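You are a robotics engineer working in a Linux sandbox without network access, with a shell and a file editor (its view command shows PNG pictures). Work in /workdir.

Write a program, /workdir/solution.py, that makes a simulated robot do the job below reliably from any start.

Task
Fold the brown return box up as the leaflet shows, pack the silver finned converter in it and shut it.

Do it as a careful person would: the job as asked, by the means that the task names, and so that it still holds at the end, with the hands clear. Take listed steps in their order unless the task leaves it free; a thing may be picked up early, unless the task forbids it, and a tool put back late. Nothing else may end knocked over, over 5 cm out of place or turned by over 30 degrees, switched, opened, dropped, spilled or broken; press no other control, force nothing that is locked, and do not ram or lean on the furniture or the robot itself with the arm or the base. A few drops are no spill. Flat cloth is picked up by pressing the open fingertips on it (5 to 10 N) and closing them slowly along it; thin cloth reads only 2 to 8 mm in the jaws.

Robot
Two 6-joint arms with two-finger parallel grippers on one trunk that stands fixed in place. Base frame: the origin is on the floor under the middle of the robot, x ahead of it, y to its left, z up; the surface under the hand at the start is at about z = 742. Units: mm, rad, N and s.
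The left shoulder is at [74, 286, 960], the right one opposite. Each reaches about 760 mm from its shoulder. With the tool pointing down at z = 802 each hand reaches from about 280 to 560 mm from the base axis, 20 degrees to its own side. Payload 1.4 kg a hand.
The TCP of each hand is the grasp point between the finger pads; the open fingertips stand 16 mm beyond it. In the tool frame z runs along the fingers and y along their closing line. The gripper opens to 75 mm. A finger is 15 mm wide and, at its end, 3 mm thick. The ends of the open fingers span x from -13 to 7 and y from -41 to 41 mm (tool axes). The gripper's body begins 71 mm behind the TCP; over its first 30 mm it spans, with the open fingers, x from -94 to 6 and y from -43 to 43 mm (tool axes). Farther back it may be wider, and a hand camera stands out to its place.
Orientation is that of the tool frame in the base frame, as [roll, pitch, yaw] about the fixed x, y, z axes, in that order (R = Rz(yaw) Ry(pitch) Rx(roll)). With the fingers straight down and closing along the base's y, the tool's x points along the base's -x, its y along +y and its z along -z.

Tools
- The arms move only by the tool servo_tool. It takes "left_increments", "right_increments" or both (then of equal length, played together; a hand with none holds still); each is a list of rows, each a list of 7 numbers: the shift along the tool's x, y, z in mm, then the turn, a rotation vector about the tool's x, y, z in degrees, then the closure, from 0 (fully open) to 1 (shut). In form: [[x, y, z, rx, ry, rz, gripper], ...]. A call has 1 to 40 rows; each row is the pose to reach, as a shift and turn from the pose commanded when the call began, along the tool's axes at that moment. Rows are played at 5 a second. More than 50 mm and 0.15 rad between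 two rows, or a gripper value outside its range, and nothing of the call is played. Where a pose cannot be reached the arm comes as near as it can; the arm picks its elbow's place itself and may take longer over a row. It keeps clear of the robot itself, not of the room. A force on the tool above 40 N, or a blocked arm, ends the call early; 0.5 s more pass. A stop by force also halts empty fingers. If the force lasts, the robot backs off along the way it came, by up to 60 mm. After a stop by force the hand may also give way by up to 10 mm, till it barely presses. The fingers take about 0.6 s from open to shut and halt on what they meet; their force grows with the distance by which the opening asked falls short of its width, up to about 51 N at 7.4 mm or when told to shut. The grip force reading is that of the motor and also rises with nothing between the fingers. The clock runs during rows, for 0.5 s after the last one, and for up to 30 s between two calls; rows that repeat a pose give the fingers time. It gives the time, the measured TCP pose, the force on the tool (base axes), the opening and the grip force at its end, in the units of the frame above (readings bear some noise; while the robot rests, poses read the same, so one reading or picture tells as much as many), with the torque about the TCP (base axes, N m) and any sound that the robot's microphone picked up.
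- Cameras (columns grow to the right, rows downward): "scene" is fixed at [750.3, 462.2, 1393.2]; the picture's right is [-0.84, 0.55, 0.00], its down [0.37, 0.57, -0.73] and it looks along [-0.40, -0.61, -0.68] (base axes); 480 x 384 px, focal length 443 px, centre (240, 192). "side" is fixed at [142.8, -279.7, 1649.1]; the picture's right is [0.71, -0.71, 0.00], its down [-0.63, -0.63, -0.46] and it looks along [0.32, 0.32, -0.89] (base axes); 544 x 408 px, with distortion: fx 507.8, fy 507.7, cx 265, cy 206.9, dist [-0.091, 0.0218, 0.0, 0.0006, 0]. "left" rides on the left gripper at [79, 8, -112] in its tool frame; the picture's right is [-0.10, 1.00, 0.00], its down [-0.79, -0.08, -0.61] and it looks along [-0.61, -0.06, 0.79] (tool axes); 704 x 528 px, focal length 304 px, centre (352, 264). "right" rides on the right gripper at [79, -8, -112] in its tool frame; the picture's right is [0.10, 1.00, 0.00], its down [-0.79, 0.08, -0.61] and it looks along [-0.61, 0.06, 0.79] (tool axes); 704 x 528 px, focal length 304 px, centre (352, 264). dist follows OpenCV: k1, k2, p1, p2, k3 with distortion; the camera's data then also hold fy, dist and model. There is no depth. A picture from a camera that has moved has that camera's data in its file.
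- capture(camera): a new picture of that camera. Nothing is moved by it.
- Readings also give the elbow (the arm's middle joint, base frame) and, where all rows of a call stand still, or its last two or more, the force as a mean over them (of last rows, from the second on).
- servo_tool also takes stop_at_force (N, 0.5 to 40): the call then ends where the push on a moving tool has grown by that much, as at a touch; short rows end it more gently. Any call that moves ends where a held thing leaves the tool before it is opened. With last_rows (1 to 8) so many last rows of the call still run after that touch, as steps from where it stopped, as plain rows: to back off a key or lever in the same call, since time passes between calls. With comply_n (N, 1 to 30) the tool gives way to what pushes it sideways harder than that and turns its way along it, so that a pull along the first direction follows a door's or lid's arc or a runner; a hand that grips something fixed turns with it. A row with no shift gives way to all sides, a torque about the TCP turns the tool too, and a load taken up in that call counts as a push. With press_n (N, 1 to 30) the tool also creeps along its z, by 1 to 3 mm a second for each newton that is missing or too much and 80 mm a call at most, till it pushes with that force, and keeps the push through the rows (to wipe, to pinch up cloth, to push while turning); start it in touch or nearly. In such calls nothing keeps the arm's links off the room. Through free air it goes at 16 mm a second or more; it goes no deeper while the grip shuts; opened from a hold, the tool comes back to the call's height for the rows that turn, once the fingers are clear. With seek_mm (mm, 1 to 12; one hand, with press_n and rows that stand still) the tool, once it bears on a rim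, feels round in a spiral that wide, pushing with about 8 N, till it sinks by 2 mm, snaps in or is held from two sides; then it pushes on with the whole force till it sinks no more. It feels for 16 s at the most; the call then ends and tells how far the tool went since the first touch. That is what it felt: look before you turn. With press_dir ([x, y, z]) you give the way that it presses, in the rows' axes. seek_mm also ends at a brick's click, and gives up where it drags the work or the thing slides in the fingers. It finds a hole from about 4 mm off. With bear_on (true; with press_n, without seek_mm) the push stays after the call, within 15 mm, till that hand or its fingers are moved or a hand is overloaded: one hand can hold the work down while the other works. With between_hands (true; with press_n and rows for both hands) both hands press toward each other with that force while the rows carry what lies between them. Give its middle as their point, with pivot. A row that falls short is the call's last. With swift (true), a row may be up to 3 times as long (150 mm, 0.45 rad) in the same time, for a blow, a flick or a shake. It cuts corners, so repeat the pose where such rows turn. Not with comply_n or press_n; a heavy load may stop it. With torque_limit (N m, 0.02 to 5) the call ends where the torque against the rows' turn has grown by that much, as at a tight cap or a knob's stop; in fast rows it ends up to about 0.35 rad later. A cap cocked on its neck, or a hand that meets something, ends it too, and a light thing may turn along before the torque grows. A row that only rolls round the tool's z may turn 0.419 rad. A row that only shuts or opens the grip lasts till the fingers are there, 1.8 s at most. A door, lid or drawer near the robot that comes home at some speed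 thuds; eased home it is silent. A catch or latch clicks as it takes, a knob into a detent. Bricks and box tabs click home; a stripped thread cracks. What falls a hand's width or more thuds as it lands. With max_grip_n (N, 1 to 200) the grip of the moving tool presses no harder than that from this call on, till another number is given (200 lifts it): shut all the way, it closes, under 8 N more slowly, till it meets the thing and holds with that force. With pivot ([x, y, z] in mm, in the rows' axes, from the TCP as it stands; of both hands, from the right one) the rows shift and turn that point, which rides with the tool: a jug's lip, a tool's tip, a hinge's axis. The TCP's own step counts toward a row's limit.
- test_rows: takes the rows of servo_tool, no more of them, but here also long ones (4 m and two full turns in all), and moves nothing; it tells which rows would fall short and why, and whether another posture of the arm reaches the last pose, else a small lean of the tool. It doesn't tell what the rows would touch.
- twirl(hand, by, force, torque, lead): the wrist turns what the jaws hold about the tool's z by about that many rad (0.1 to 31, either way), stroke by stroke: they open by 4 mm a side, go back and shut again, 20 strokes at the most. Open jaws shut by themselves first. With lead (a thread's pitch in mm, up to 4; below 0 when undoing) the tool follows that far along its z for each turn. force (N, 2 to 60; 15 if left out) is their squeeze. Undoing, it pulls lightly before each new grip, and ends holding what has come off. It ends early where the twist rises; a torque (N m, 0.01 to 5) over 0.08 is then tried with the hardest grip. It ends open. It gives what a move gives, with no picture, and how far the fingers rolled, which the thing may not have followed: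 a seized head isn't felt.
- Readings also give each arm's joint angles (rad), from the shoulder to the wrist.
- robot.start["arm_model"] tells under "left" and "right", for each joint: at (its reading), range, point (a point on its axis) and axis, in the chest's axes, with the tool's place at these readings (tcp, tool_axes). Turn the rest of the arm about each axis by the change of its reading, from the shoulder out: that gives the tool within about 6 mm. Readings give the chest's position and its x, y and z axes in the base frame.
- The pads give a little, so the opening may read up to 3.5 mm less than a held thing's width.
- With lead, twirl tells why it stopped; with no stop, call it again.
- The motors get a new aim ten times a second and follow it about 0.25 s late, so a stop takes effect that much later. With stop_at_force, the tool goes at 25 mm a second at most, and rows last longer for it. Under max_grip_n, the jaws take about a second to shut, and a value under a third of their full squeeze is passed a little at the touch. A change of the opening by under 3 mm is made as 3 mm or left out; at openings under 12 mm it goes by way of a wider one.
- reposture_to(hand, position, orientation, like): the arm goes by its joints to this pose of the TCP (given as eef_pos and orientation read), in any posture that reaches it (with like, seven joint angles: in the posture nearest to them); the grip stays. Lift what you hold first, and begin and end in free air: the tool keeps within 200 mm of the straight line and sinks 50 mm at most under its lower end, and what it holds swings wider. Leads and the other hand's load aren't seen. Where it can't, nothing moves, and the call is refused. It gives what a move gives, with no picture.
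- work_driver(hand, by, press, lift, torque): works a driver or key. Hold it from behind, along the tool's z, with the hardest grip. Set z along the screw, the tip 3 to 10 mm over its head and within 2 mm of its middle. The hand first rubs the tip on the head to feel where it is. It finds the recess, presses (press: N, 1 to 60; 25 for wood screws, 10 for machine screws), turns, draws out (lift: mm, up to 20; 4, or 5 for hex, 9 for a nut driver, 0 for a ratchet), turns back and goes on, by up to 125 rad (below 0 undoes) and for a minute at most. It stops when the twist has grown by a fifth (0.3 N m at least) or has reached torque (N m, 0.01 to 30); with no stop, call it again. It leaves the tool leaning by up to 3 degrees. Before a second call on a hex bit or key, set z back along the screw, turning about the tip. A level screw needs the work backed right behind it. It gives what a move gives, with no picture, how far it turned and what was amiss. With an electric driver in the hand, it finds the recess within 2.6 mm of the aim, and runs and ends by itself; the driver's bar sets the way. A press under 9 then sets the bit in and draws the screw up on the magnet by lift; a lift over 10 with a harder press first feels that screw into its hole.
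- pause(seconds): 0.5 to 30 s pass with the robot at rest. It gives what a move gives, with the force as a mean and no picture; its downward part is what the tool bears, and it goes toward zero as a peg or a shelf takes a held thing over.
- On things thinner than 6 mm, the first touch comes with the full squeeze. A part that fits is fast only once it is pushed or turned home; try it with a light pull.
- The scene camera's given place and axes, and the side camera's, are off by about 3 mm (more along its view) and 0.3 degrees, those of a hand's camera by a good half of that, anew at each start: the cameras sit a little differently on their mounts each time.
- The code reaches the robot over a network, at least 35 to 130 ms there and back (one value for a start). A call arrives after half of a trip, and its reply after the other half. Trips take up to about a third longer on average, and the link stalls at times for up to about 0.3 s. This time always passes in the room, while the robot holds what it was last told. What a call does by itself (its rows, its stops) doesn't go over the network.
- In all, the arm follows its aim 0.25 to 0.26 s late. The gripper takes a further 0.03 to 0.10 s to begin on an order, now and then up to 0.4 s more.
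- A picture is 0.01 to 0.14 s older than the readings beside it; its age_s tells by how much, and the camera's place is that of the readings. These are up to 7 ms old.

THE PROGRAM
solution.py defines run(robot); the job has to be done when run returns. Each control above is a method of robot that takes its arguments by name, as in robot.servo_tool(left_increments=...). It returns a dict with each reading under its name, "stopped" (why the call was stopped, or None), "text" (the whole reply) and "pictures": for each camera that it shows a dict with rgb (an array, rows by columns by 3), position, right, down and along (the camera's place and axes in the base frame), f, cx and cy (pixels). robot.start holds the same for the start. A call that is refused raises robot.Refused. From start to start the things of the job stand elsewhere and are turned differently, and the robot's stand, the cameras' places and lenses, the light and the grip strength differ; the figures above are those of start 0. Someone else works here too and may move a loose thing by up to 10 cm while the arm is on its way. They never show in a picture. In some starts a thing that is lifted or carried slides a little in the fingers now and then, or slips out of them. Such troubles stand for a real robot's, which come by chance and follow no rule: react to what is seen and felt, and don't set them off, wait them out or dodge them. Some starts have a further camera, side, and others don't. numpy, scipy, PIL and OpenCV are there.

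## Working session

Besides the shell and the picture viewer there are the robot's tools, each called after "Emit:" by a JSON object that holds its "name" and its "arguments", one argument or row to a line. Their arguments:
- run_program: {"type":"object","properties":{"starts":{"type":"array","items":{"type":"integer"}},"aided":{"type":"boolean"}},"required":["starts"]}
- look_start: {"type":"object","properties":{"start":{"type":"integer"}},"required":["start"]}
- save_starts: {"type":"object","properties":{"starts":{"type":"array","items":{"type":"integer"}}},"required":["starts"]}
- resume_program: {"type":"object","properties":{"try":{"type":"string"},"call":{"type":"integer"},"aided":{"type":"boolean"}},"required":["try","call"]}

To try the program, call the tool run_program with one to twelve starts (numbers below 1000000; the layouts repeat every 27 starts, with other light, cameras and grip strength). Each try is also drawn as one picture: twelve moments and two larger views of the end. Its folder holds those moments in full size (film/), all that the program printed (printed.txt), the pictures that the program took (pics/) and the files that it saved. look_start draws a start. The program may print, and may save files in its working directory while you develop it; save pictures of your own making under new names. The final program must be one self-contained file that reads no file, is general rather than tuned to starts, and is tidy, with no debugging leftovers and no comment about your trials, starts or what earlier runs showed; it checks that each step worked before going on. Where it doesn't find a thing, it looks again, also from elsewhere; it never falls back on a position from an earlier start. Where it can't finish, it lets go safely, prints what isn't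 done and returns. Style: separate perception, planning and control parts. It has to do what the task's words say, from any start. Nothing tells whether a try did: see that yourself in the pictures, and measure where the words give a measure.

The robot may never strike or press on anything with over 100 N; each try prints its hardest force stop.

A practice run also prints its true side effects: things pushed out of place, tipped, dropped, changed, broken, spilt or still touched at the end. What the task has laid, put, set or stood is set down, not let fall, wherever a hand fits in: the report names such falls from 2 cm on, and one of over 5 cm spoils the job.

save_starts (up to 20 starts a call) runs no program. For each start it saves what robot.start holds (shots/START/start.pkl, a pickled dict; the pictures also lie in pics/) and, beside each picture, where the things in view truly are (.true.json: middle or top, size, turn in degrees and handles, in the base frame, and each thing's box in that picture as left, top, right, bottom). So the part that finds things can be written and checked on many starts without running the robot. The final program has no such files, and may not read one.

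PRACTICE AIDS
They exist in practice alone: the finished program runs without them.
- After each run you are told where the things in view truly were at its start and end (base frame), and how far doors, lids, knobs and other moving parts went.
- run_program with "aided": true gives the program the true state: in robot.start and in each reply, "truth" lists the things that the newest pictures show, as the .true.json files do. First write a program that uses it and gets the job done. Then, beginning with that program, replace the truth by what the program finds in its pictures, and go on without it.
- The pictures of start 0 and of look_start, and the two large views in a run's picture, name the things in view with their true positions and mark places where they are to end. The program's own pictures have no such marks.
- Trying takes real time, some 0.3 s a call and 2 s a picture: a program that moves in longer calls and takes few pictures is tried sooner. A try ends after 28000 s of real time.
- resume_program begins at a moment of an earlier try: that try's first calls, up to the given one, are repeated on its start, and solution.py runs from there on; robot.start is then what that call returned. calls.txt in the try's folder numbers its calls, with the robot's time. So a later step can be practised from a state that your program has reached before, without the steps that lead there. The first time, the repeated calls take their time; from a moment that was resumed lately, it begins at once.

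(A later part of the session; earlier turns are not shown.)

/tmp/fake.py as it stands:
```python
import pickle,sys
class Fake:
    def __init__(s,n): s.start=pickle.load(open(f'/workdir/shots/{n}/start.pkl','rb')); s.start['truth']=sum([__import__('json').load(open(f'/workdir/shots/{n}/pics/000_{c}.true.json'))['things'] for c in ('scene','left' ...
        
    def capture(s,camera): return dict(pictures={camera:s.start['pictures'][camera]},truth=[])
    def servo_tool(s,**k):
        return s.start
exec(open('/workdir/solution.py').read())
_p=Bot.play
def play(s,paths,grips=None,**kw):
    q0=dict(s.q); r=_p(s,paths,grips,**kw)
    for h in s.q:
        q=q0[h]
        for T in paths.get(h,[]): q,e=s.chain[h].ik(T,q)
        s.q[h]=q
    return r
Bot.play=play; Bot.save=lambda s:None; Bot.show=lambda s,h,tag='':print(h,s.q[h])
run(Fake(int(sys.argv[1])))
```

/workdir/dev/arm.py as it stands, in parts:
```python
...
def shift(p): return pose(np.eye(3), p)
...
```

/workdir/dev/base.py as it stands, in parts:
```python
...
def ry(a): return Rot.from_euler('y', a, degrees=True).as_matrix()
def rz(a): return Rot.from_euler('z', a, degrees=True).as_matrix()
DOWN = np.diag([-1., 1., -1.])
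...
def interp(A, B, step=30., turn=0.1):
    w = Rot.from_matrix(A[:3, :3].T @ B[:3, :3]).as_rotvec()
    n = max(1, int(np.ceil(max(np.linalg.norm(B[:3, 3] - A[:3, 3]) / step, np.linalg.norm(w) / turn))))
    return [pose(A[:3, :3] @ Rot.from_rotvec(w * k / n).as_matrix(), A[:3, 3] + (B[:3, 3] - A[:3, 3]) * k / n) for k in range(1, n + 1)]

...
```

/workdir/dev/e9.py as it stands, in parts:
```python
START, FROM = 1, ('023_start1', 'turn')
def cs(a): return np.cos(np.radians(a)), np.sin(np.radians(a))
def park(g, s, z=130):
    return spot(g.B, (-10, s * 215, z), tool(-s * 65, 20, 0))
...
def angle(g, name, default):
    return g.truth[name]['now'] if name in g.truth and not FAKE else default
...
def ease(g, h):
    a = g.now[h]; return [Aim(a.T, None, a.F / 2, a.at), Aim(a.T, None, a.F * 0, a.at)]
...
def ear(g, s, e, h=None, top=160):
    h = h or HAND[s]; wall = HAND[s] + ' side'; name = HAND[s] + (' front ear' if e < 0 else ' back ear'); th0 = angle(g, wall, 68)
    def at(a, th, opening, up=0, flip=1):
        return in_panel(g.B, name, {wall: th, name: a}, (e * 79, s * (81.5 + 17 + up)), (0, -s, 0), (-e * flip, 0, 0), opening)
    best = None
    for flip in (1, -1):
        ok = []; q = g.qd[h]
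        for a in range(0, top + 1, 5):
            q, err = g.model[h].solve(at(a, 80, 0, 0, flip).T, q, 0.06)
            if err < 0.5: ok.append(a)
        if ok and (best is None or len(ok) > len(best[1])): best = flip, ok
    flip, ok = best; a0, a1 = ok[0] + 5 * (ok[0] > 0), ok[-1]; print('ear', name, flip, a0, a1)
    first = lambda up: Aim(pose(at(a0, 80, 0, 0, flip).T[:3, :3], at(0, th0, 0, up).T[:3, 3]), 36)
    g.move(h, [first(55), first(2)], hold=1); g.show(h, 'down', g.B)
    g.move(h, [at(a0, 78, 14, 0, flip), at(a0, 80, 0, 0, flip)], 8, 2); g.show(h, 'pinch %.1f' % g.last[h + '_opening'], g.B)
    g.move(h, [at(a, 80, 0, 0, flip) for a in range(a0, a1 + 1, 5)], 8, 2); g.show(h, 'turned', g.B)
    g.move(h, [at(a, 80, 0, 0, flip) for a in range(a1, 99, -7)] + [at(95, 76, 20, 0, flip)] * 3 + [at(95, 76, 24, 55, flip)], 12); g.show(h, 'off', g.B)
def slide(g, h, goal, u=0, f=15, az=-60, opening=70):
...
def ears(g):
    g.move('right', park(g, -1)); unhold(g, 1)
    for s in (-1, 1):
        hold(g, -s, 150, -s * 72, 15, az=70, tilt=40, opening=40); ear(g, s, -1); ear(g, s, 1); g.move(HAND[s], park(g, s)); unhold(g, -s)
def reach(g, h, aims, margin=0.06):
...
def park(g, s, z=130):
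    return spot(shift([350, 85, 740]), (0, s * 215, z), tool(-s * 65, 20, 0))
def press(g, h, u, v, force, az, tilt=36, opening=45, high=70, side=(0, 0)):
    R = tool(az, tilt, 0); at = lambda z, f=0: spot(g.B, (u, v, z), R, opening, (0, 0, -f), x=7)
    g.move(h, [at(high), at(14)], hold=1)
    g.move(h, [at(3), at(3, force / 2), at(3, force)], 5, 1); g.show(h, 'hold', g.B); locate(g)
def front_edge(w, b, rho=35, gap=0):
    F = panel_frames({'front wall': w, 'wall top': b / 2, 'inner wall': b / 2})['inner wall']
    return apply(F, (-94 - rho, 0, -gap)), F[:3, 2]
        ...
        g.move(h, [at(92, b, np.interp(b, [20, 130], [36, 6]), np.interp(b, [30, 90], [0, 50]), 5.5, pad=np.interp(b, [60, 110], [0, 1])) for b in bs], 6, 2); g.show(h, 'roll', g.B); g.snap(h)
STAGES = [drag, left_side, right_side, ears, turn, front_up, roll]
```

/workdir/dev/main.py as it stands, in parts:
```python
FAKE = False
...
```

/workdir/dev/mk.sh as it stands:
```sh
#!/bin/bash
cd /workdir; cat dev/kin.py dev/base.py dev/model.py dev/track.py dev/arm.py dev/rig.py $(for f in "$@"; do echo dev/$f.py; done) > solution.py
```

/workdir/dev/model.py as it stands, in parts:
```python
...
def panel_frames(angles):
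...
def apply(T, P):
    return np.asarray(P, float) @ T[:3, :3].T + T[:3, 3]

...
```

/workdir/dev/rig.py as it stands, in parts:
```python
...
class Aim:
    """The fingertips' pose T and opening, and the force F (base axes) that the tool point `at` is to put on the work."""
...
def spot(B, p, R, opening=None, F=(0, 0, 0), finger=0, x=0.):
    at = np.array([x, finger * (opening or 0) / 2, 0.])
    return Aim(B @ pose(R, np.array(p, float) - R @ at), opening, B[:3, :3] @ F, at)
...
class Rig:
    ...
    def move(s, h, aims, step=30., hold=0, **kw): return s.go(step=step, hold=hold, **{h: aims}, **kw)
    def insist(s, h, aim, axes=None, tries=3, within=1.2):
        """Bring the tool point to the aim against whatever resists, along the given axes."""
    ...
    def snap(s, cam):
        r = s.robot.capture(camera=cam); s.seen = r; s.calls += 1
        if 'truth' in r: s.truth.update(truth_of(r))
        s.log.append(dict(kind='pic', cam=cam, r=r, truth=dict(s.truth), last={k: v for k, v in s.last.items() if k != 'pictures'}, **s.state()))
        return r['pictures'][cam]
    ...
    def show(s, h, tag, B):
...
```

```bash
cd /workdir
python3 - <<'EOF'
s=open('dev/e9.py').read()
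i=s.index('def front_edge('); j=s.index('STAGES =')
new='''def chain(w, b):
    iw = min(12, b / 2) + max(0, b - 147)
    return panel_frames({'front wall': w, 'wall top': b - iw, 'inner wall': iw})
def pad(g, u, z, tilt, opening, fu=0, fz=0, v=8, finger=-1):
    """The outer (or inner) finger's tip at u, z; the jaws close along u."""
    R = ry(-tilt) @ rz(-90) @ DOWN
    return spot(g.B, (u, v, z), R, opening, (fu, 0, fz), finger * np.sign(R[0, 1]))
def front_up(g):
    press(g, 'left', 24, 0, 26, 180, 42, 20); h = 'right'; N = 12
    at = lambda u, z, fu=0, fz=0: pad(g, u, z, 6, 40, fu, fz)
    g.move(h, [at(-139, 70), at(-138, 14)], hold=1)
    g.move(h, at(-136, 1, 0, -3), 5, 1)
    g.move(h, [at(-129, 0, 2, -3), at(-128, 0, 0.4 * N, -3), at(-127, 0, 0.7 * N, -4), at(-127, 0, N, -4)], 3, 1); g.show(h, 'push', g.B)
    def arc(b):
        w = np.interp(b, [0, 24, 60, 100], [0, 10, 8, 2]); F = chain(w, b)['inner wall']; t = w + b
        edge = apply(F, (-129, 0, 0)); tilt = np.interp(t, [70, 110, 150, 180], [6, 20, 20, 10]); depth = np.interp(t, [60, 90], [0, 9])
        c, n = cs(max(t, 90 - tilt)); down = np.interp(t, [0, 15, 35, 60, 90, 180], [-5, -8, 3, 10, 10, 90])
        f = np.interp(t, [0, 35, 60, 90, 180], [N, N, 7, 6, 7]); fc, fn = cs(down)
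        return pad(g, edge[0] + depth * c + np.interp(t, [0, 60], [2, 0]), edge[2] - depth * n, tilt, np.interp(t, [70, 130], [40, 16]), f * fc, -f * fn)
    for bs in (np.arange(0, 18.1, 1.5), np.arange(20, 51, 3), np.arange(54, 91, 4), np.arange(96, 151, 6), np.arange(155, 181, 5)):
        g.move(h, [arc(b) for b in bs], 5, 1); g.show(h, 'fold', g.B)
    back = [Aim(a.T, a.opening, a.F * 0, a.at) for a in map(arc, range(170, 80, -10))]
    g.move(h, back + [pad(g, -108, 35, 6, 16), pad(g, -108, 60, 6, 52)], 8); g.show(h, 'rest', g.B); g.snap(h)
def roll(g):
    h = 'right'
    g.move(h, [pad(g, -103, 60, 6, 52), pad(g, -102, 12, 6, 52)], hold=1)
    g.move(h, [pad(g, -100, 1, 6, 52, 0, -2), pad(g, -91, 1, 6, 52, 3, -2), pad(g, -90, 1, 6, 52, 10, -2)], 3, 1); g.show(h, 'push', g.B)
    def arc(w):
        c, n = cs(w); p = apply(chain(w, 80)['front wall'], (-89, 0, 0)); depth = np.interp(w, [15, 50], [0, 9])
        tilt = np.interp(w, [15, 50, 80], [6, 28, 36]); ec, en = cs(max(w, 90 - tilt))
        T = 5 * min(1, w / 14) + 1; N = np.interp(w, [0, 15, 35, 55], [10, 9, 4, 0])
        return pad(g, p[0] + depth * ec, p[2] - depth * en, tilt, np.interp(w, [80, 90], [52, 46]), N * c + T * n, T * c - N * n)
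    for ws in (range(0, 31, 3), range(35, 71, 5), range(74, 91, 4)):
        g.move(h, [arc(w) for w in ws], 5, 1); g.show(h, 'wall', g.B)
    g.snap(h)
    for z, tilt, opening, fu, fz in ((33, 18, 38, 2, -4), (29, 6, 35, 0, -7), (21, 0, 30, 0, -7), (14, 0, 22, 0, -5), (12, 0, 8, 0, -3)):
        g.move(h, pad(g, -51, z, tilt, opening, fu, fz), 3, 2, turn=0.05); g.show(h, 'roll %.1f' % g.last[h + '_opening'], g.B)
    g.snap(h)
    g.move(h, [pad(g, -56, 14, 0, 20)] * 3 + [pad(g, -60, 70, 0, 28)], 8, 2); g.show(h, 'off', g.B); g.snap(h)
'''
s=s[:i]+new+s[j:]
open('dev/e9.py','w').write(s)
EOF
dev/mk.sh cal e9 main; python3 dev/fake.py 1 2>&1 | grep -E '!!|==|Error|^carry' | tail -n 8
```

```text
== front_up call 81 t=220
   !! call 88 {'hands': 5}
   !! call 89 {'hands': 0}
   !! call 90 {'hands': 1}
   !! call 91 {'hands': 1}
   !! call 92 {'hands': 1}
   !! call 94 {'hands': 1}
== roll call 95 t=242
```

```bash
cd /workdir; sed -i "s/press(g, 'left', 24, 0, 26, 180, 42, 20); h/press(g, 'left', 34, 0, 27, 180, 44, 14); h/" dev/e9.py; dev/mk.sh cal e9 main; python3 dev/fake.py 1 2>&1 | grep -E '!!|==|Error|^carry' | tail -n 8
```

```text
== turn call 69 t=191
== front_up call 81 t=220
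   !! call 89 {'hands': 4}
   !! call 90 {'hands': 2}
   !! call 91 {'hands': 0}
   !! call 92 {'hands': 2}
   !! call 94 {'hands': 5}
== roll call 95 t=242
```

```bash
cd /workdir; python3 - <<'EOF'
s=open('dev/e9.py').read()
s=s.replace("((33, 18, 38, 2, -4), (29, 6,","((27, 22, 38, 1, -6), (29, 6,")
s=s.replace("""g.show(h, 'roll %.1f' % g.last[h + '_opening'], g.B)
""","""g.show(h, 'roll %.1f' % g.last[h + '_opening'], g.B)
        if tilt > 20:
            a = g.now['left']; g.move('left', ease(g, 'left') + [Aim(shift(g.B[:3, :3] @ [40, 0, 45]) @ a.T), park(g, 1)]); g.show(h, 'alone', g.B); g.snap('left')
""")
open('dev/e9.py','w').write(s)
EOF
dev/mk.sh cal e9 main; python3 dev/fake.py 1 2>&1 | grep -E '!!|==|Error|^carry' | tail -n 4
```

```text
   !! call 62 {'hands': 14}
== turn call 69 t=191
== front_up call 81 t=220
== roll call 97 t=245
```

Emit:
{"name": "resume_program", "arguments": {
  "try": "023_start1",
  "call": 69,
  "aided": true
}}

```text
start 1: the program ran to its end; ended at 258 s after 28 calls; force stops 0; side effects: none; picture: runs/026_start1/film.png
truly, at the start (base frame, mm): brown return box middle [386.0, 92.0, 741.0], turned -77.0 degrees; silver finned converter middle [328.0, -132.0, 752.0], turned 17.0 degrees; brown return box inside top [387.0, 93.0, 743.0], turned -77.0 degrees; brown return box left side middle [364.0, 191.0, 741.0], turned to 0.0 degrees (shut 90.0, open 0.0); brown return box left front ear middle [296.0, 175.0, 741.0], turned to -0.0 degrees (shut 90.0, open 0.0); brown return box right front ear middle [340.0, -21.0, 741.0], turned to -0.0 degrees (shut 90.0, open 0.0); brown return box left back ear middle [430.0, 205.0, 741.0], turned to 0.0 degrees (shut 90.0, open 0.0); brown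 return box front wall middle [319.0, 77.0, 741.0], turned to -0.0 degrees (shut 90.0, open 0.0); brown return box wall top middle [297.0, 73.0, 741.0], turned to -0.0 degrees (shut 90.0, open 0.0); brown return box back wall middle [452.0, 107.0, 741.0], turned to 0.0 degrees (shut 90.0, open 0.0); brown return box inner wall middle [276.0, 68.0, 741.0], turned to 0.0 degrees (shut 90.0, open 0.0); brown return box right side middle [408.0, -6.0, 741.0], turned to 0.0 degrees (shut 90.0, open 0.0); brown return box left lid wing middle [497.0, 209.0, 741.0], turned to 0.0 degrees (shut 90.0, open 0.0); brown return box lid middle [514.0, 121.0, 741.0], turned to 0.0 degrees (shut 90.0, open 0.0); burnt fan middle [279.0, -280.0, 754.0], turned -96.0 degrees; tray middle [410.0, -260.0, 754.0], turned -90.0 degrees
truly, at the end (base frame, mm): brown return box middle [387.0, 70.0, 742.0], turned -1.0 degrees; silver finned converter middle [328.0, -132.0, 752.0], turned 17.0 degrees; brown return box inside top [387.0, 72.0, 743.0], turned -1.0 degrees; brown return box inner wall middle [387.0, 9.0, 787.0], turned to 1.5 degrees (shut 90.0, open 0.0); brown return box wall top middle [386.0, -5.0, 770.0], turned to 85.5 degrees (shut 90.0, open 0.0); brown return box front wall middle [387.0, 7.0, 754.0], turned to 42.2 degrees (shut 90.0, open 0.0); brown return box left front ear middle [321.0, 23.0, 767.0], turned to 84.5 degrees (shut 90.0, open 0.0); brown return box right front ear middle [453.0, 22.0, 768.0], turned to 84.8 degrees (shut 90.0, open 0.0); brown return box left side middle [299.0, 71.0, 760.0], turned to 69.9 degrees (shut 90.0, open 0.0); brown return box right side middle [476.0, 69.0, 759.0], turned to 69.0 degrees (shut 90.0, open 0.0);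 brown return box left back ear middle [320.0, 122.0, 766.0], turned to 75.9 degrees (shut 90.0, open 0.0); brown return box right back ear middle [456.0, 120.0, 767.0], turned to 78.4 degrees (shut 90.0, open 0.0); brown return box back wall middle [388.0, 139.0, 742.0], turned to 0.5 degrees (shut 90.0, open 0.0); brown return box lid flap middle [389.0, 260.0, 743.0], turned to 0.2 degrees (shut 90.0, open 0.0); black test lead middle [363.0, 380.0, 744.0]; brown return box lid middle [389.0, 202.0, 743.0], turned to 0.3 degrees (shut 90.0, open 0.0)
truly, parts that move: brown return box left side turns from 90 (shut) to 0 (open) degrees: 0 at the start, 0 to 88.5 on the way, 69.9 at the end; brown return box left front ear turns from 90 (shut) to 0 (open) degrees: -0 at the start, -0 to 137.9 on the way, 84.5 at the end; brown return box right front ear turns from 90 (shut) to 0 (open) degrees: -0 at the start, -0 to 143.5 on the way, 84.8 at the end; brown return box left back ear turns from 90 (shut) to 0 (open) degrees: 0 at the start, 0 to 76 on the way, 75.9 at the end; brown return box front wall turns from 90 (shut) to 0 (open) degrees: -0 at the start, -0.1 to 82.4 on the way, 42.2 at the end; brown return box wall top turns from 90 (shut) to 0 (open) degrees: -0 at the start, -0 to 157 on the way, 85.5 at the end; brown return box back wall turns from 90 (shut) to 0 (open) degrees: 0 at the start, 0 to 0.7 on the way, 0.5 at the end; brown return box inner wall turns from 90 (shut) to 0 (open) degrees: 0 at the start, -0.2 to 13 on the way, 1.5 at the end
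hold l 38.7 5.1 -1.7 F -0.2 0.1 -26.3 |ls=70 rs=66 lfe=84 rfe=84 lbe=76 rbe=79| 388 72 90 0
push r -127.6 6.7 0.9 F 11.9 0.0 -4.2 || 389 73 90 0
fold r -121.7 6.3 26.3 F 11.6 -0.0 -0.8 |fw=8 wt=12 iw=11| 
fold r -92.3 5.3 46.1 F 4.3 -0.2 -1.2 |fw=10 wt=59 iw=13| 
fold r -64.4 5.1 40.9 F 2.5 -0.2 -0.8 |fw=8 wt=105 iw=10| 
fold r -48.6 5.3 20.8 F 0.2 0.3 -3.6 |lfe=94 rfe=94 fw=-0 wt=146| 
fold r -46.4 4.5 12.3 F -1.2 -0.1 -7.6 |lfe=104 rfe=104 wt=157 iw=13| 
rest r -107.8 7.4 60.4 F -0.1 0.0 0.0 |ls=67 rs=65 lfe=84 rfe=85 wt=82 iw=1| 
== front_up call 81 t=230
push r -85.3 7.1 0.9 F 9.0 -0.1 -1.3 |wt=86| 
wall r -77.1 6.7 23.4 F 7.8 0.0 -0.0 |fw=36| 
wall r -40.2 3.4 49.6 F 3.2 -0.2 -0.8 |lfe=99 rfe=100 fw=76 wt=73 iw=-0| 
wall r -27.2 2.3 55.5 F 3.0 -0.0 -2.8 |ls=68 rs=66 lfe=100 rfe=102 fw=72 wt=81 iw=1| 
roll 37.2 r -27.2 0.1 53.3 F -0.5 -0.5 -11.5 |ls=70 rs=68 lfe=105 rfe=107 wt=85 iw=2| 
alone r -28.0 0.3 52.7 F -0.5 -0.5 -11.5 |fw=70 wt=87| 
roll 33.9 r -26.4 -0.0 50.6 F -2.5 -0.3 -10.7 |ls=73 rs=71 lfe=112 rfe=114 fw=71 wt=89| 
roll 30.5 r -19.3 -0.3 46.2 F -2.8 -0.6 -12.7 |ls=80 rs=79 lfe=127 rfe=131 fw=79 wt=91| 390 74 90 0
roll 20.7 r -16.5 -0.3 44.1 F -2.6 -0.7 -12.5 |ls=85 rs=84 lfe=136 rfe=140 fw=82 wt=92| 
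roll 8.1 r -15.1 -0.6 42.3 F -2.7 -0.4 -10.0 |ls=88 rs=88 lfe=138 rfe=144 wt=95| 390 75 90 0
off r -60.5 10.5 64.5 F -0.2 -0.4 1.7 |ls=70 rs=69 lfe=84 rfe=85 fw=42 wt=86| 387 70 89 0
== roll call 97 t=258
```

```bash
cd /workdir
python3 - <<'EOF'
s=open('dev/e9.py').read()
i=s.index('def roll('); j=s.index('STAGES =')
new='''def roll(g):
    h = 'right'; U = [g.B[:3, 0]]; UZ = [g.B[:3, 0], g.B[:3, 2]]
    g.move(h, [pad(g, -103, 60, 6, 52), pad(g, -102, 12, 6, 52)], hold=1)
    g.move(h, [pad(g, -100, 1, 6, 52, 0, -2), pad(g, -90, 1, 6, 52, 3, -2), pad(g, -88, 1, 6, 52, 9, -2)], 3, 1); g.show(h, 'push', g.B)
    way = [(-87, 4, 6, 9, 1), (-86, 8, 10, 9, 1), (-84, 12, 18, 8, 1), (-78, 13, 26, 8, 1), (-71, 14, 32, 7, 2), (-64, 17, 36, 6, 3), (-58, 21, 40, 6, 2)]
    g.move(h, [pad(g, u, z, t, 52, fu, fz) for u, z, t, fu, fz in way[:3]], 2, 1); g.show(h, 'wall', g.B)
    g.move(h, [pad(g, u, z, t, 52, fu, fz) for u, z, t, fu, fz in way[3:]], 3, 1); g.show(h, 'wall', g.B)
    a = pad(g, -50, 26, 42, 52, 6, 1); g.move(h, a, 3, 1); g.show(h, 'wall', g.B); g.insist(h, a, UZ, 4, 1); g.show(h, 'wall', g.B)
    g.snap(h)
    for z, tilt, opening, fu, fz in ((26, 36, 42, 6, 0), (26, 24, 38, 3, -4), (26, 10, 35, 1, -7), (23, 0, 30, 0, -7), (14, 0, 22, 0, -5), (12, 0, 8, 0, -3)):
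        a = pad(g, -50, z, tilt, opening, fu, fz); g.move(h, a, 3, 1, turn=0.05); g.show(h, 'roll %.1f' % g.last[h + '_opening'], g.B)
        g.insist(h, a, UZ, 2, 2); g.show(h, '   ', g.B)
        if tilt == 24:
            a = g.now['left']; g.move('left', ease(g, 'left') + [Aim(shift(g.B[:3, :3] @ [40, 0, 45]) @ a.T), park(g, 1)]); g.show(h, 'alone', g.B); g.snap('left')
    g.snap(h)
    g.move(h, [pad(g, -56, 14, 0, 20)] * 3 + [pad(g, -60, 70, 0, 28)], 8, 2); g.show(h, 'off', g.B); g.snap(h)
'''
s=s[:i]+new+s[j:]
s=s.replace("('023_start1', 'turn')","('026_start1', 'front_up')")
open('dev/e9.py','w').write(s)
EOF
dev/mk.sh cal e9 main; python3 dev/fake.py 1 2>&1 | grep -E '!!|==|Error|^carry' | tail -n 4
```

```text
   !! call 62 {'hands': 14}
== turn call 69 t=191
== front_up call 81 t=220
== roll call 106 t=269
```

Emit:
{"name": "resume_program", "arguments": {
  "try": "026_start1",
  "call": 81,
  "aided": true
}}

```text
start 1: the program ran to its end; ended at 305 s after 33 calls; force stops 0; side effects: none; picture: runs/027_start1/film.png
truly, at the start (base frame, mm): brown return box middle [386.0, 92.0, 741.0], turned -77.0 degrees; silver finned converter middle [328.0, -132.0, 752.0], turned 17.0 degrees; brown return box inside top [387.0, 93.0, 743.0], turned -77.0 degrees; brown return box left side middle [364.0, 191.0, 741.0], turned to 0.0 degrees (shut 90.0, open 0.0); brown return box left front ear middle [296.0, 175.0, 741.0], turned to -0.0 degrees (shut 90.0, open 0.0); brown return box right front ear middle [340.0, -21.0, 741.0], turned to -0.0 degrees (shut 90.0, open 0.0); brown return box left back ear middle [430.0, 205.0, 741.0], turned to 0.0 degrees (shut 90.0, open 0.0); brown return box front wall middle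 [319.0, 77.0, 741.0], turned to -0.0 degrees (shut 90.0, open 0.0); brown return box wall top middle [297.0, 73.0, 741.0], turned to -0.0 degrees (shut 90.0, open 0.0); brown return box back wall middle [452.0, 107.0, 741.0], turned to 0.0 degrees (shut 90.0, open 0.0); brown return box inner wall middle [276.0, 68.0, 741.0], turned to 0.0 degrees (shut 90.0, open 0.0); brown return box right side middle [408.0, -6.0, 741.0], turned to 0.0 degrees (shut 90.0, open 0.0); brown return box left lid wing middle [497.0, 209.0, 741.0], turned to 0.0 degrees (shut 90.0, open 0.0); brown return box lid middle [514.0, 121.0, 741.0], turned to 0.0 degrees (shut 90.0, open 0.0); burnt fan middle [279.0, -280.0, 754.0], turned -96.0 degrees; tray middle [410.0, -260.0, 754.0], turned -90.0 degrees
truly, at the end (base frame, mm): brown return box middle [387.0, 103.0, 743.0], turned -2.0 degrees; silver finned converter middle [328.0, -132.0, 752.0], turned 17.0 degrees; brown return box inside top [387.0, 105.0, 744.0], turned -2.0 degrees; brown return box inner wall middle [384.0, 28.0, 783.0], turned to 0.0 degrees (shut 90.0, open 0.0); brown return box wall top middle [384.0, 21.0, 763.0], turned to 80.7 degrees (shut 90.0, open 0.0); brown return box front wall middle [385.0, 37.0, 750.0], turned to 29.0 degrees (shut 90.0, open 0.0); brown return box left front ear middle [318.0, 57.0, 768.0], turned to 84.2 degrees (shut 90.0, open 0.0); brown return box right front ear middle [452.0, 52.0, 768.0], turned to 84.4 degrees (shut 90.0, open 0.0); brown return box left side middle [298.0, 106.0, 760.0], turned to 68.1 degrees (shut 90.0, open 0.0); brown return box right side middle [476.0, 100.0, 760.0], turned to 67.3 degrees (shut 90.0, open 0.0); brown return box lid flap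 middle [394.0, 293.0, 747.0], turned to 0.2 degrees (shut 90.0, open 0.0); brown return box left back ear middle [320.0, 156.0, 769.0], turned to 75.7 degrees (shut 90.0, open 0.0); brown return box right back ear middle [458.0, 150.0, 769.0], turned to 78.3 degrees (shut 90.0, open 0.0); black test lead middle [364.0, 380.0, 744.0]; brown return box left lid wing middle [301.0, 240.0, 746.0], turned to 0.5 degrees (shut 90.0, open 0.0); brown return box lid middle [391.0, 234.0, 746.0], turned to 0.5 degrees (shut 90.0, open 0.0)
truly, parts that move: brown return box left side turns from 90 (shut) to 0 (open) degrees: 0 at the start, 0 to 87 on the way, 68.1 at the end; brown return box left front ear turns from 90 (shut) to 0 (open) degrees: -0 at the start, -0 to 131.2 on the way, 84.2 at the end; brown return box right front ear turns from 90 (shut) to 0 (open) degrees: -0 at the start, -0 to 133.6 on the way, 84.4 at the end; brown return box left back ear turns from 90 (shut) to 0 (open) degrees: 0 at the start, 0 to 76 on the way, 75.7 at the end; brown return box front wall turns from 90 (shut) to 0 (open) degrees: -0 at the start, -0.1 to 91.8 on the way, 29 at the end; brown return box wall top turns from 90 (shut) to 0 (open) degrees: -0 at the start, -0 to 157 on the way, 80.7 at the end; brown return box back wall turns from 90 (shut) to 0 (open) degrees: 0 at the start, -0.3 to 0.9 on the way, 0.6 at the end; brown return box inner wall turns from 90 (shut) to 0 (open) degrees: 0 at the start, -3.6 to 13 on the way, 0 at the end
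push r -85.3 5.9 0.9 F 8.1 0.1 -0.7 |ls=67 rs=65 lfe=84 rfe=85 lbe=76 rbe=78 wt=86| 389 73 90 0
wall r -83.4 5.4 8.8 F 7.8 0.5 2.4 |fw=12| 
wall r -82.7 5.4 9.2 F 11.5 0.7 1.7 |fw=13| 
wall r -82.5 5.5 9.4 F 13.5 0.6 0.2 || 389 74 90 0
wall r -24.7 4.3 52.6 F -2.3 -1.2 -4.8 |ls=74 rs=71 lfe=103 rfe=106 fw=68 wt=89 iw=2| 389 77 89 0
roll 42.0 r -20.1 5.5 52.6 F 1.0 -0.4 -2.5 |rs=72 lfe=106 rfe=109 fw=70 wt=90| 
    r -45.0 -0.8 40.5 F 0.5 -1.9 -11.5 |ls=87 rs=84 lfe=99 rfe=104 fw=43 wt=114| 390 77 89 0
roll 38.6 r -43.2 0.8 40.2 F 3.5 0.1 -7.8 |lfe=103 rfe=106 fw=42 wt=115| 
    r -43.0 0.6 40.2 F 5.9 -1.4 -16.8 |lfe=111 rfe=113 fw=43| 
alone r -42.5 0.8 40.3 F 5.8 -1.4 -16.8 |lfe=115 rfe=116| 
roll 35.3 r -41.0 0.6 39.8 F 0.5 0.2 -10.1 |lfe=114 rfe=115| 390 79 89 0
    r -43.1 0.4 39.8 F 1.9 -1.1 -19.3 |lfe=104 rfe=106 fw=40 wt=116| 
roll 29.4 r -57.9 4.2 10.9 F 0.5 0.7 -3.0 |ls=69 rs=68 lfe=106 fw=12 wt=151 iw=5| 389 84 89 12
    r -50.2 8.3 16.1 F 0.3 0.2 0.3 |ls=68 rs=67 lfe=84 rfe=85 fw=30 wt=87 iw=2| 391 107 86 1
roll 23.5 r -49.5 9.6 8.7 F -0.5 -0.2 -3.0 |fw=24| 390 108 86 4
    r -49.8 9.6 9.2 F -0.8 -0.2 -0.0 || 390 108 87 1
roll 9.5 r -40.7 6.7 20.9 F -0.9 -0.4 -5.9 |fw=45 wt=60 iw=-4| 390 108 89 1
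    r -42.4 6.6 19.1 F -2.3 -1.2 -9.7 |fw=41| 
off r -61.2 8.8 64.2 F -0.0 -0.2 1.6 |fw=29 wt=81 iw=0| 387 103 88 1
== roll call 114 t=305
```

```bash
cd /workdir; python3 - <<'EOF'
s=open('dev/e9.py').read()
i=s.index("    way = [(-87, 4"); j=s.index("    a = pad(g, -50, 26, 42, 52, 6, 1)")
new='''    def arc(w):
        c, n = cs(w); T = 2.5 * min(1, w / 14) + 1; N = np.interp(w, [0, 15, 50], [9, 9, 4])
        return pad(g, -49 - 38 * c, 1 + 38 * n, 6, 52, N * c + T * n, T * c - N * n)
    g.move(h, [arc(w) for w in range(0, 52, 3)], 5, 1); g.show(h, 'wall', g.B)
    g.move(h, [pad(g, -84, 28, 6, 52), pad(g, -104, 18, 15, 52), pad(g, -100, 3, 30, 52), pad(g, -88, 3, 30, 52)], 6, 1); g.show(h, 'seat', g.B)
    def arc(w):
        c, n = cs(w); r = np.interp(w, [30, 90], [27, 24]); f = 190 / r * 0.9
        return pad(g, -49 - r * c - 1.5 * n, 1.5 + r * n - 1.5 * c, np.interp(w, [30, 80], [30, 42]), 52, f * n, f * c * 0.8)
    g.move(h, [pad(g, -80, 5, 30, 52, 3, 1), pad(g, -76, 9, 30, 52, 5, 3)] + [arc(w) for w in range(35, 61, 5)], 3, 1); g.show(h, 'wall', g.B)
    g.move(h, [arc(w) for w in range(65, 81, 5)], 3, 1); g.show(h, 'wall', g.B)
'''
s=s[:i]+new+s[j:]
s=s.replace("g.show(h, '   ', g.B)\n","g.show(h, '   ', g.B)\n        if not FAKE and angle(g, 'front wall', 90) < 60: return\n")
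open('dev/e9.py','w').write(s)
EOF
dev/mk.sh cal e9 main; python3 dev/fake.py 1 2>&1 | grep -E '!!|==|Error|^carry' | tail -n 3
```

```text
== front_up call 81 t=220
   !! call 84 {'hands': 11}
== roll call 108 t=275
```

Emit:
{"name": "resume_program", "arguments": {
  "try": "026_start1",
  "call": 81,
  "aided": true
}}

```text
start 1: the program ran to its end; ended at 304 s after 35 calls; force stops 0; side effects: none; picture: runs/028_start1/film.png
truly, at the start (base frame, mm): brown return box middle [386.0, 92.0, 741.0], turned -77.0 degrees; silver finned converter middle [328.0, -132.0, 752.0], turned 17.0 degrees; brown return box inside top [387.0, 93.0, 743.0], turned -77.0 degrees; brown return box left side middle [364.0, 191.0, 741.0], turned to 0.0 degrees (shut 90.0, open 0.0); brown return box left front ear middle [296.0, 175.0, 741.0], turned to -0.0 degrees (shut 90.0, open 0.0); brown return box right front ear middle [340.0, -21.0, 741.0], turned to -0.0 degrees (shut 90.0, open 0.0); brown return box left back ear middle [430.0, 205.0, 741.0], turned to 0.0 degrees (shut 90.0, open 0.0); brown return box front wall middle [319.0, 77.0, 741.0], turned to -0.0 degrees (shut 90.0, open 0.0); brown return box wall top middle [297.0, 73.0, 741.0], turned to -0.0 degrees (shut 90.0, open 0.0); brown return box back wall middle [452.0, 107.0, 741.0], turned to 0.0 degrees (shut 90.0, open 0.0); brown return box inner wall middle [276.0, 68.0, 741.0], turned to 0.0 degrees (shut 90.0, open 0.0); brown return box right side middle [408.0, -6.0, 741.0], turned to 0.0 degrees (shut 90.0, open 0.0); brown return box left lid wing middle [497.0, 209.0, 741.0], turned to 0.0 degrees (shut 90.0, open 0.0); brown return box lid middle [514.0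, 121.0, 741.0], turned to 0.0 degrees (shut 90.0, open 0.0); burnt fan middle [279.0, -280.0, 754.0], turned -96.0 degrees; tray middle [410.0, -260.0, 754.0], turned -90.0 degrees
truly, at the end (base frame, mm): brown return box middle [385.0, 81.0, 741.0], turned 0.0 degrees; silver finned converter middle [328.0, -132.0, 752.0], turned 17.0 degrees; brown return box inside top [385.0, 83.0, 743.0], turned 0.0 degrees; brown return box inner wall middle [385.0, 31.0, 789.0], turned to 0.8 degrees (shut 90.0, open 0.0); brown return box wall top middle [385.0, 14.0, 775.0], turned to 85.7 degrees (shut 90.0, open 0.0); brown return box front wall middle [385.0, 21.0, 757.0], turned to 56.4 degrees (shut 90.0, open 0.0); brown return box left front ear middle [319.0, 33.0, 767.0], turned to 84.7 degrees (shut 90.0, open 0.0); brown return box right front ear middle [452.0, 33.0, 768.0], turned to 84.9 degrees (shut 90.0, open 0.0); brown return box left side middle [297.0, 81.0, 760.0], turned to 69.9 degrees (shut 90.0, open 0.0); brown return box right side middle [473.0, 81.0, 759.0], turned to 69.1 degrees (shut 90.0, open 0.0); brown return box left back ear middle [317.0, 132.0, 766.0], turned to 75.8 degrees (shut 90.0, open 0.0); brown return box right back ear middle [453.0, 131.0, 767.0], turned to 78.4 degrees (shut 90.0, open 0.0); brown return box back wall middle [385.0, 149.0, 742.0], turned to 0.5 degrees (shut 90.0, open 0.0); brown return box lid flap middle [384.0, 271.0, 744.0], turned to 0.2 degrees (shut 90.0, open 0.0); black test lead middle [360.0, 383.0, 744.0]; brown return box lid middle [385.0, 212.0, 743.0], turned to 0.5 degrees (shut 90.0, open 0.0)
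truly, parts that move: brown return box left side turns from 90 (shut) to 0 (open) degrees: 0 at the start, 0 to 83 on the way, 69.9 at the end; brown return box left front ear turns from 90 (shut) to 0 (open) degrees: -0 at the start, -0 to 139.8 on the way, 84.7 at the end; brown return box right front ear turns from 90 (shut) to 0 (open) degrees: -0 at the start, -0 to 139.8 on the way, 84.9 at the end; brown return box left back ear turns from 90 (shut) to 0 (open) degrees: 0 at the start, 0 to 76 on the way, 75.8 at the end; brown return box front wall turns from 90 (shut) to 0 (open) degrees: -0 at the start, -0.1 to 97.8 on the way, 56.4 at the end; brown return box wall top turns from 90 (shut) to 0 (open) degrees: -0 at the start, -0 to 86.7 on the way, 85.7 at the end; brown return box back wall turns from 90 (shut) to 0 (open) degrees: 0 at the start, 0 to 0.8 on the way, 0.5 at the end; brown return box inner wall turns from 90 (shut) to 0 (open) degrees: 0 at the start, -5.8 to 7.3 on the way, 0.8 at the end
push r -85.3 6.7 1.2 F 8.2 0.1 -0.9 |ls=67 rs=65 lfe=84 rfe=85 lbe=76 rbe=78 wt=86| 389 73 90 0
wall r -79.5 6.1 20.3 F 5.5 0.5 3.3 |fw=30| 
seat r -90.7 7.1 6.1 F 1.3 -0.0 -1.9 |fw=12 wt=85| 
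wall r -54.8 6.1 32.0 F 5.3 -0.2 0.9 |lfe=101 rfe=102 fw=77 wt=73| 
wall r -45.2 6.4 33.3 F 5.1 0.1 1.1 |ls=69 rs=67 lfe=122 rfe=123 fw=94 wt=63| 
wall r -45.0 6.3 33.6 F 5.2 0.2 0.2 || 
wall r -49.6 3.3 24.4 F 2.1 0.2 -0.3 |lfe=106 rfe=107 fw=85 wt=64| 
roll 42.0 r -45.4 3.8 28.3 F 4.3 0.6 0.3 |ls=72 rs=70 lfe=121 rfe=122 fw=94 wt=63| 
    r -46.1 3.6 28.7 F 3.4 0.3 0.2 || 
roll 38.6 r -43.8 4.7 33.1 F 2.1 0.1 -5.2 |ls=75 rs=74 lfe=128 rfe=130 fw=98 iw=2| 
    r -43.8 4.0 30.7 F 1.9 -0.6 -8.2 |rs=74 lfe=130 rfe=131 wt=65 iw=4| 
alone r -43.9 4.4 30.4 F 2.0 -0.7 -8.3 |ls=76 wt=66| 390 73 90 0
roll 36.1 r -44.3 4.5 39.5 F 0.9 -0.4 -11.5 |ls=77 rs=77 lfe=133 rfe=134 wt=68| 390 75 90 0
    r -43.2 4.8 36.7 F 1.8 -1.4 -19.2 |ls=79 rs=78 lfe=136 rfe=136 wt=69 iw=7| 
roll 30.0 r -39.1 4.3 43.8 F -1.0 -0.6 -13.1 |lfe=137 fw=96 wt=71| 390 76 90 0
    r -40.7 3.1 41.8 F -0.2 -1.8 -25.2 |ls=81 rs=81 lfe=139 rfe=139 wt=76 iw=3| 
roll 22.4 r -35.7 4.1 42.3 F -1.2 -0.9 -13.1 |fw=95 wt=78 iw=2| 
    r -39.4 4.8 40.0 F 1.1 -2.6 -31.0 |ls=82 rs=82 wt=82 iw=-4| 
roll 7.3 r -32.7 2.4 42.4 F -1.1 -0.7 -11.8 |lfe=138 rfe=138 fw=93 wt=83 iw=-2| 391 79 90 0
    r -35.2 4.1 39.3 F 1.0 -3.1 -29.9 |ls=83 rs=83 wt=87 iw=-6| 
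off r -61.8 8.0 65.3 F 0.1 -0.2 1.0 |ls=70 rs=69 lfe=85 rfe=85 fw=56 iw=1| 385 81 90 0
== roll call 116 t=304
```

```bash
cd /workdir
python3 - <<'EOF'
s=open('dev/e9.py').read()
i=s.index('def chain('); j=s.index('STAGES =')
new='''def chain(w, b):
    iw = min(12, b / 2) + max(0, b - 102)
    return panel_frames({'front wall': w, 'wall top': b - iw, 'inner wall': iw})
def pad(g, u, z, tilt, opening, fu=0, fz=0, v=5, finger=-1):
    """The outer (or inner) finger's tip at u, z; the jaws close along u."""
    R = ry(-tilt) @ rz(-90) @ DOWN
    return spot(g.B, (u, v, z), R, opening, (fu, 0, fz), finger * np.sign(R[0, 1]))
def front_up(g):
    press(g, 'left', 34, 0, 27, 180, 44, 14); h = 'right'; N = 12
    at = lambda u, z, fu=0, fz=0: pad(g, u, z, 6, 40, fu, fz)
    g.move(h, [at(-139, 70), at(-138, 14)], hold=1)
    g.move(h, at(-136, 1, 0, -3), 5, 1)
    g.move(h, [at(-129, 0, 2, -3), at(-128, 0, 0.4 * N, -3), at(-127, 0, 0.7 * N, -4), at(-127, 0, N, -4)], 3, 1); g.show(h, 'push', g.B)
    def arc(t):
        p = apply(chain(0.4 * t, 0.6 * t)['inner wall'], (-129, 0, 0)); z = p[2]
        return at(p[0] + 2, z, np.interp(z, [15, 50], [N, 5]), np.interp(z, [0, 10, 30, 50], [1, 2, 1.5, 1.5]))
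    g.move(h, [arc(t) for t in np.arange(0, 24.1, 2)], 5, 1); g.show(h, 'lift', g.B)
    g.move(h, [arc(t) for t in np.arange(26, 80.1, 3)], 5, 1); g.show(h, 'lift', g.B)
    g.move(h, [at(-114, 50), at(-134, 35), at(-149, 25)], 8); g.show(h, 'rest', g.B)
def roll(g):
    h = 'right'; UZ = [g.B[:3, 0], g.B[:3, 2]]
    def at(w, b, tilt, opening, f, rho=27, gap=0, back=3):
        F = chain(w, b)['inner wall']; p = apply(F, (-94 - rho, 0, -gap)); n = F[:3, 2] * f; c, s_ = cs(tilt)
        return pad(g, p[0] - back * c, max(p[2] - back * s_, 3), tilt, opening, n[0], n[2], finger=1)
    g.move(h, [at(8, 0, 36, 0, 0, 55), at(6, 0, 36, 0, 0, 45, 2), at(10, 0, 36, 0, 0, 30, 4)], 8, 1); g.show(h, 'seat', g.B)
    g.move(h, [at(w, 8, 36, 0, 2.6, 27, np.interp(w, [12, 50], [6, 0])) for w in range(14, 81, 6)], 8, 1); g.show(h, 'up', g.B); g.snap(h)
    for w, b, tilt, opening, back in ((88, 24, 36, 0, 3), (90, 45, 34, 0, 3), (90, 65, 30, 10, 3), (90, 85, 24, 36, 2), (90, 105, 12, 38, 1), (90, 125, 4, 34, 0), (90, 145, 0, 26, 0), (90, 165, 0, 16, 0), (90, 180, 0, 6, 0)):
        a = at(w, b, tilt, opening, 5 if b < 170 else 0, back=back); g.move(h, a, 4, 1, turn=0.05); g.show(h, 'roll %d %.1f' % (b, g.last[h + '_opening']), g.B)
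        if b < 150: g.insist(h, a, UZ, 1, 2.5); g.show(h, '   ', g.B)
        if b == 85:
            a = g.now['left']; g.move('left', ease(g, 'left') + [Aim(shift(g.B[:3, :3] @ [40, 0, 45]) @ a.T), park(g, 1)]); g.show(h, 'alone', g.B); g.snap('left')
    g.snap(h)
    g.move(h, [pad(g, -56, 14, 0, 20)] * 3 + [pad(g, -60, 70, 0, 28)], 8, 2); g.show(h, 'off', g.B); g.snap(h)
'''
s=s[:i]+new+s[j:]
s=s.replace("('026_start1', 'front_up')","('021_start1', 'right_side')").replace("ear(g, s, -1); ear(g, s, 1)","ear(g, s, -1, top=100); ear(g, s, 1)")
s=s.replace("for a in range(a1, 99, -7)] + [at(95, 76, 20, 0, flip)] * 3 + [at(95, 76, 24, 55, flip)]","for a in range(a1, rest, -7)] + [at(rest, 76, 20, 0, flip)] * 3 + [at(rest, 76, 24, 55, flip)]").replace("print('ear', name, flip, a0, a1)","rest = int(0.6 * a1)")
s=s.replace("; g.show(h, 'down', g.B)\n    g.move(h, [at(a0, 78","\n    g.move(h, [at(a0, 78").replace("8, 2); g.show(h, 'pinch %.1f' % g.last[h + '_opening'], g.B)\n    g.move(h, [at(a, 80","8, 2)\n    g.move(h, [at(a, 80")
open('dev/e10.py','w').write(s)
EOF
dev/mk.sh cal e10 main; python3 dev/fake.py 1 2>&1 | grep -E '!!|==|Error|^carry' | tail -n 6
```

```text
   !! call 62 {'hands': 14}
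== turn call 69 t=185
== front_up call 77 t=207
   !! call 88 {'hands': 14}
   !! call 89 {'hands': 14}
== roll call 101 t=256
```

Emit:
{"name": "resume_program", "arguments": {
  "try": "021_start1",
  "call": 30,
  "aided": true
}}

```text
start 1: the program ran to its end; ended at 256 s after 71 calls; force stops 0; side effects: pk box inner is still touched; picture: runs/029_start1/film.png
truly, at the start (base frame, mm): brown return box middle [386.0, 92.0, 741.0], turned -77.0 degrees; silver finned converter middle [328.0, -132.0, 752.0], turned 17.0 degrees; brown return box inside top [387.0, 93.0, 743.0], turned -77.0 degrees; brown return box left side middle [364.0, 191.0, 741.0], turned to 0.0 degrees (shut 90.0, open 0.0); brown return box left front ear middle [296.0, 175.0, 741.0], turned to -0.0 degrees (shut 90.0, open 0.0); brown return box right front ear middle [340.0, -21.0, 741.0], turned to -0.0 degrees (shut 90.0, open 0.0); brown return box left back ear middle [430.0, 205.0, 741.0], turned to 0.0 degrees (shut 90.0, open 0.0); brown return box front wall middle [319.0, 77.0, 741.0], turned to -0.0 degrees (shut 90.0, open 0.0); brown return box wall top middle [297.0, 73.0, 741.0], turned to -0.0 degrees (shut 90.0, open 0.0); brown return box back wall middle [452.0, 107.0, 741.0], turned to 0.0 degrees (shut 90.0, open 0.0); brown return box inner wall middle [276.0, 68.0, 741.0], turned to 0.0 degrees (shut 90.0, open 0.0); brown return box right side middle [408.0, -6.0, 741.0], turned to 0.0 degrees (shut 90.0, open 0.0); brown return box left lid wing middle [497.0, 209.0, 741.0], turned to 0.0 degrees (shut 90.0, open 0.0); brown return box lid middle [514.0, 121.0, 741.0], turned to 0.0 degrees (shut 90.0, open 0.0); burnt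 fan middle [279.0, -280.0, 754.0], turned -96.0 degrees; tray middle [410.0, -260.0, 754.0], turned -90.0 degrees
truly, at the end (base frame, mm): brown return box middle [386.0, 121.0, 742.0], turned 11.0 degrees; silver finned converter middle [328.0, -132.0, 752.0], turned 17.0 degrees; brown return box inside top [385.0, 123.0, 743.0], turned 11.0 degrees; brown return box inner wall middle [399.0, 55.0, 803.0], turned to 1.5 degrees (shut 90.0, open 0.0); brown return box wall top middle [398.0, 61.0, 781.0], turned to 1.5 degrees (shut 90.0, open 0.0); brown return box front wall middle [396.0, 67.0, 760.0], turned to 72.2 degrees (shut 90.0, open 0.0); brown return box left front ear middle [323.0, 61.0, 771.0], turned to 88.5 degrees (shut 90.0, open 0.0); brown return box right front ear middle [467.0, 90.0, 771.0], turned to 88.4 degrees (shut 90.0, open 0.0); brown return box left side middle [295.0, 103.0, 757.0], turned to 54.2 degrees (shut 90.0, open 0.0); brown return box lid flap middle [348.0, 307.0, 745.0], turned to 0.1 degrees (shut 90.0, open 0.0); brown return box lid middle [360.0, 250.0, 743.0], turned to 0.5 degrees (shut 90.0, open 0.0); brown return box left back ear middle [301.0, 157.0, 769.0], turned to 75.6 degrees (shut 90.0, open 0.0); brown return box right side middle [477.0, 140.0, 758.0], turned to 53.5 degrees (shut 90.0, open 0.0); black test lead middle [345.0, 394.0, 744.0]; brown return box left lid wing middle [271.0, 234.0, 743.0], turned to 0.7 degrees (shut 90.0, open 0.0); brown return box right lid wing middle [448.0, 270.0, 744.0], turned to 0.2 degrees (shut 90.0, open 0.0)
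truly, parts that move: brown return box left side turns from 90 (shut) to 0 (open) degrees: 0 at the start, 0 to 81.1 on the way, 54.2 at the end; brown return box left front ear turns from 90 (shut) to 0 (open) degrees: -0 at the start, -1.3 to 153.8 on the way, 88.5 at the end; brown return box right front ear turns from 90 (shut) to 0 (open) degrees: -0 at the start, -0.2 to 153.8 on the way, 88.4 at the end; brown return box left back ear turns from 90 (shut) to 0 (open) degrees: 0 at the start, -1.3 to 144.4 on the way, 75.6 at the end; brown return box front wall turns from 90 (shut) to 0 (open) degrees: -0 at the start, -0 to 124.3 on the way, 72.2 at the end; brown return box wall top turns from 90 (shut) to 0 (open) degrees: -0 at the start, -1.4 to 12.1 on the way, 1.5 at the end; brown return box back wall turns from 90 (shut) to 0 (open) degrees: 0 at the start, -5.8 to 0.9 on the way, 0.9 at the end; brown return box inner wall turns from 90 (shut) to 0 (open) degrees: 0 at the start, -1 to 10.9 on the way, 1.5 at the end
9 50.5 27.3 F 0.4 -0.8 -3.1 |ls=80 lfe=85| 
off l -68.2 76.0 75.6 F 0.1 0.1 1.1 |ls=70 lfe=43| 
turned l 18.4 65.7 25.2 F 0.9 -0.5 -3.4 |ls=81 lbe=144 bw=-0| 366 88 7 0
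off l 46.1 67.8 76.7 F -0.0 -0.2 0.8 |ls=68 lbe=76| 
== ears call 56 t=164
carry 8 left 1 1
pinch l -0.3 82.6 21.5 F 0.1 1.1 -0.5 |ls=76| 367 85 7 0
there l 0.4 82.4 21.9 F 0.2 0.2 -0.0 |bw=1| 384 73 70 0
off l 1.7 101.8 70.2 F 0.4 -0.2 0.3 |ls=70| 
carry 3 right 1 1
pinch r -0.8 83.3 21.3 F -0.1 0.6 0.2 |ls=77| 381 75 70 0
there r 2.0 84.0 21.2 F -0.1 0.3 -0.6 || 385 75 90 0
off r -2.7 99.6 66.4 F 0.2 0.8 2.5 |ls=70| 
not located
== turn call 69 t=193
hold l 38.1 1.1 1.8 F -1.0 -0.1 -27.7 || 
push r -126.9 3.3 0.8 F 11.9 -0.0 -4.8 || 385 76 90 0
lift r -119.7 2.9 29.1 F 10.0 -0.0 -0.5 |fw=11 wt=12 iw=11| 386 77 90 0
lift r -73.9 2.3 73.7 F 3.2 -0.0 -1.2 |ls=51 rs=55 lfe=68 rfe=70 fw=60 wt=11 iw=10| 
rest r -147.1 5.1 23.5 F -0.1 -0.0 0.3 |ls=54 lfe=43 rfe=50 fw=21 wt=0 iw=0| 
== front_up call 77 t=216
seat r -127.8 6.1 8.8 F 0.6 -0.1 -0.7 |wt=-1 iw=-1| 
up r -59.9 4.3 73.5 F 2.0 0.3 0.4 |ls=51 rs=54 lfe=80 rfe=80 fw=76 wt=7 iw=5| 
roll 24 0.0 r -37.6 5.8 74.2 F 3.0 0.1 -1.1 |lfe=96 rfe=96 fw=93| 
    r -37.5 4.8 72.0 F 1.9 0.2 -0.2 |lfe=97 rfe=97| 
roll 45 0.0 r -33.0 6.5 57.7 F 3.0 0.2 -2.0 |ls=53 rs=55 lfe=109 rfe=109 fw=101| 
    r -31.7 5.6 60.1 F 2.9 0.4 -1.4 || 
roll 65 10.1 r -24.6 5.8 56.7 F 2.8 0.0 -5.1 |rs=53 lfe=123 rfe=123 fw=107 wt=11 iw=8| 
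    r -22.1 5.7 56.3 F 3.1 -0.1 -5.6 |ls=51 rs=51 lfe=129 rfe=130 fw=110| 
roll 85 36.4 r -19.3 5.1 49.3 F 1.0 -0.0 -6.4 |ls=47 rs=47 lfe=146 rfe=147 fw=118 wt=10 iw=7| 
    r -18.7 5.1 45.0 F 1.9 -0.2 -7.6 |ls=46 rs=46 lfe=154 rfe=154 fw=122 iw=6| 
alone r -19.1 4.7 43.6 F 1.7 -0.1 -6.9 |ls=41 rs=41 lfe=151 rfe=151 fw=124 wt=7 iw=4| 
roll 105 39.2 r -27.0 4.1 34.6 F 0.6 0.2 -6.5 |lfe=147 rfe=147 fw=121 wt=2 iw=1| 386 81 91 0
    r -25.5 4.5 34.2 F 1.8 0.4 -7.2 |ls=40 rs=40 lfe=151 rfe=151 fw=123| 
roll 125 33.3 r -28.8 2.9 35.6 F -1.1 0.1 -8.0 |lfe=144 rfe=144 fw=120| 
    r -24.6 4.4 34.0 F 0.3 -0.0 -11.5 |ls=39 rs=39 lfe=152 rfe=152 fw=124| 
roll 145 26.3 r -32.2 3.0 35.5 F -2.8 -0.1 -8.6 |lfe=140 rfe=140 fw=119| 386 79 91 0
    r -27.6 3.2 34.3 F -1.8 -0.1 -12.9 |lfe=151 rfe=151 fw=124| 
roll 165 16.5 r -71.4 12.2 8.6 F -0.1 0.1 -0.4 |ls=54 rs=53 lfe=90 rfe=90 fw=90| 386 88 93 0
roll 180 6.7 r -48.9 6.8 7.6 F 0.6 -0.0 2.0 |lfe=89 rfe=89 fw=86| 387 109 98 1
off r -64.3 5.6 64.5 F 0.2 0.1 3.1 |fw=72| 386 121 101 0
== roll call 101 t=256
```

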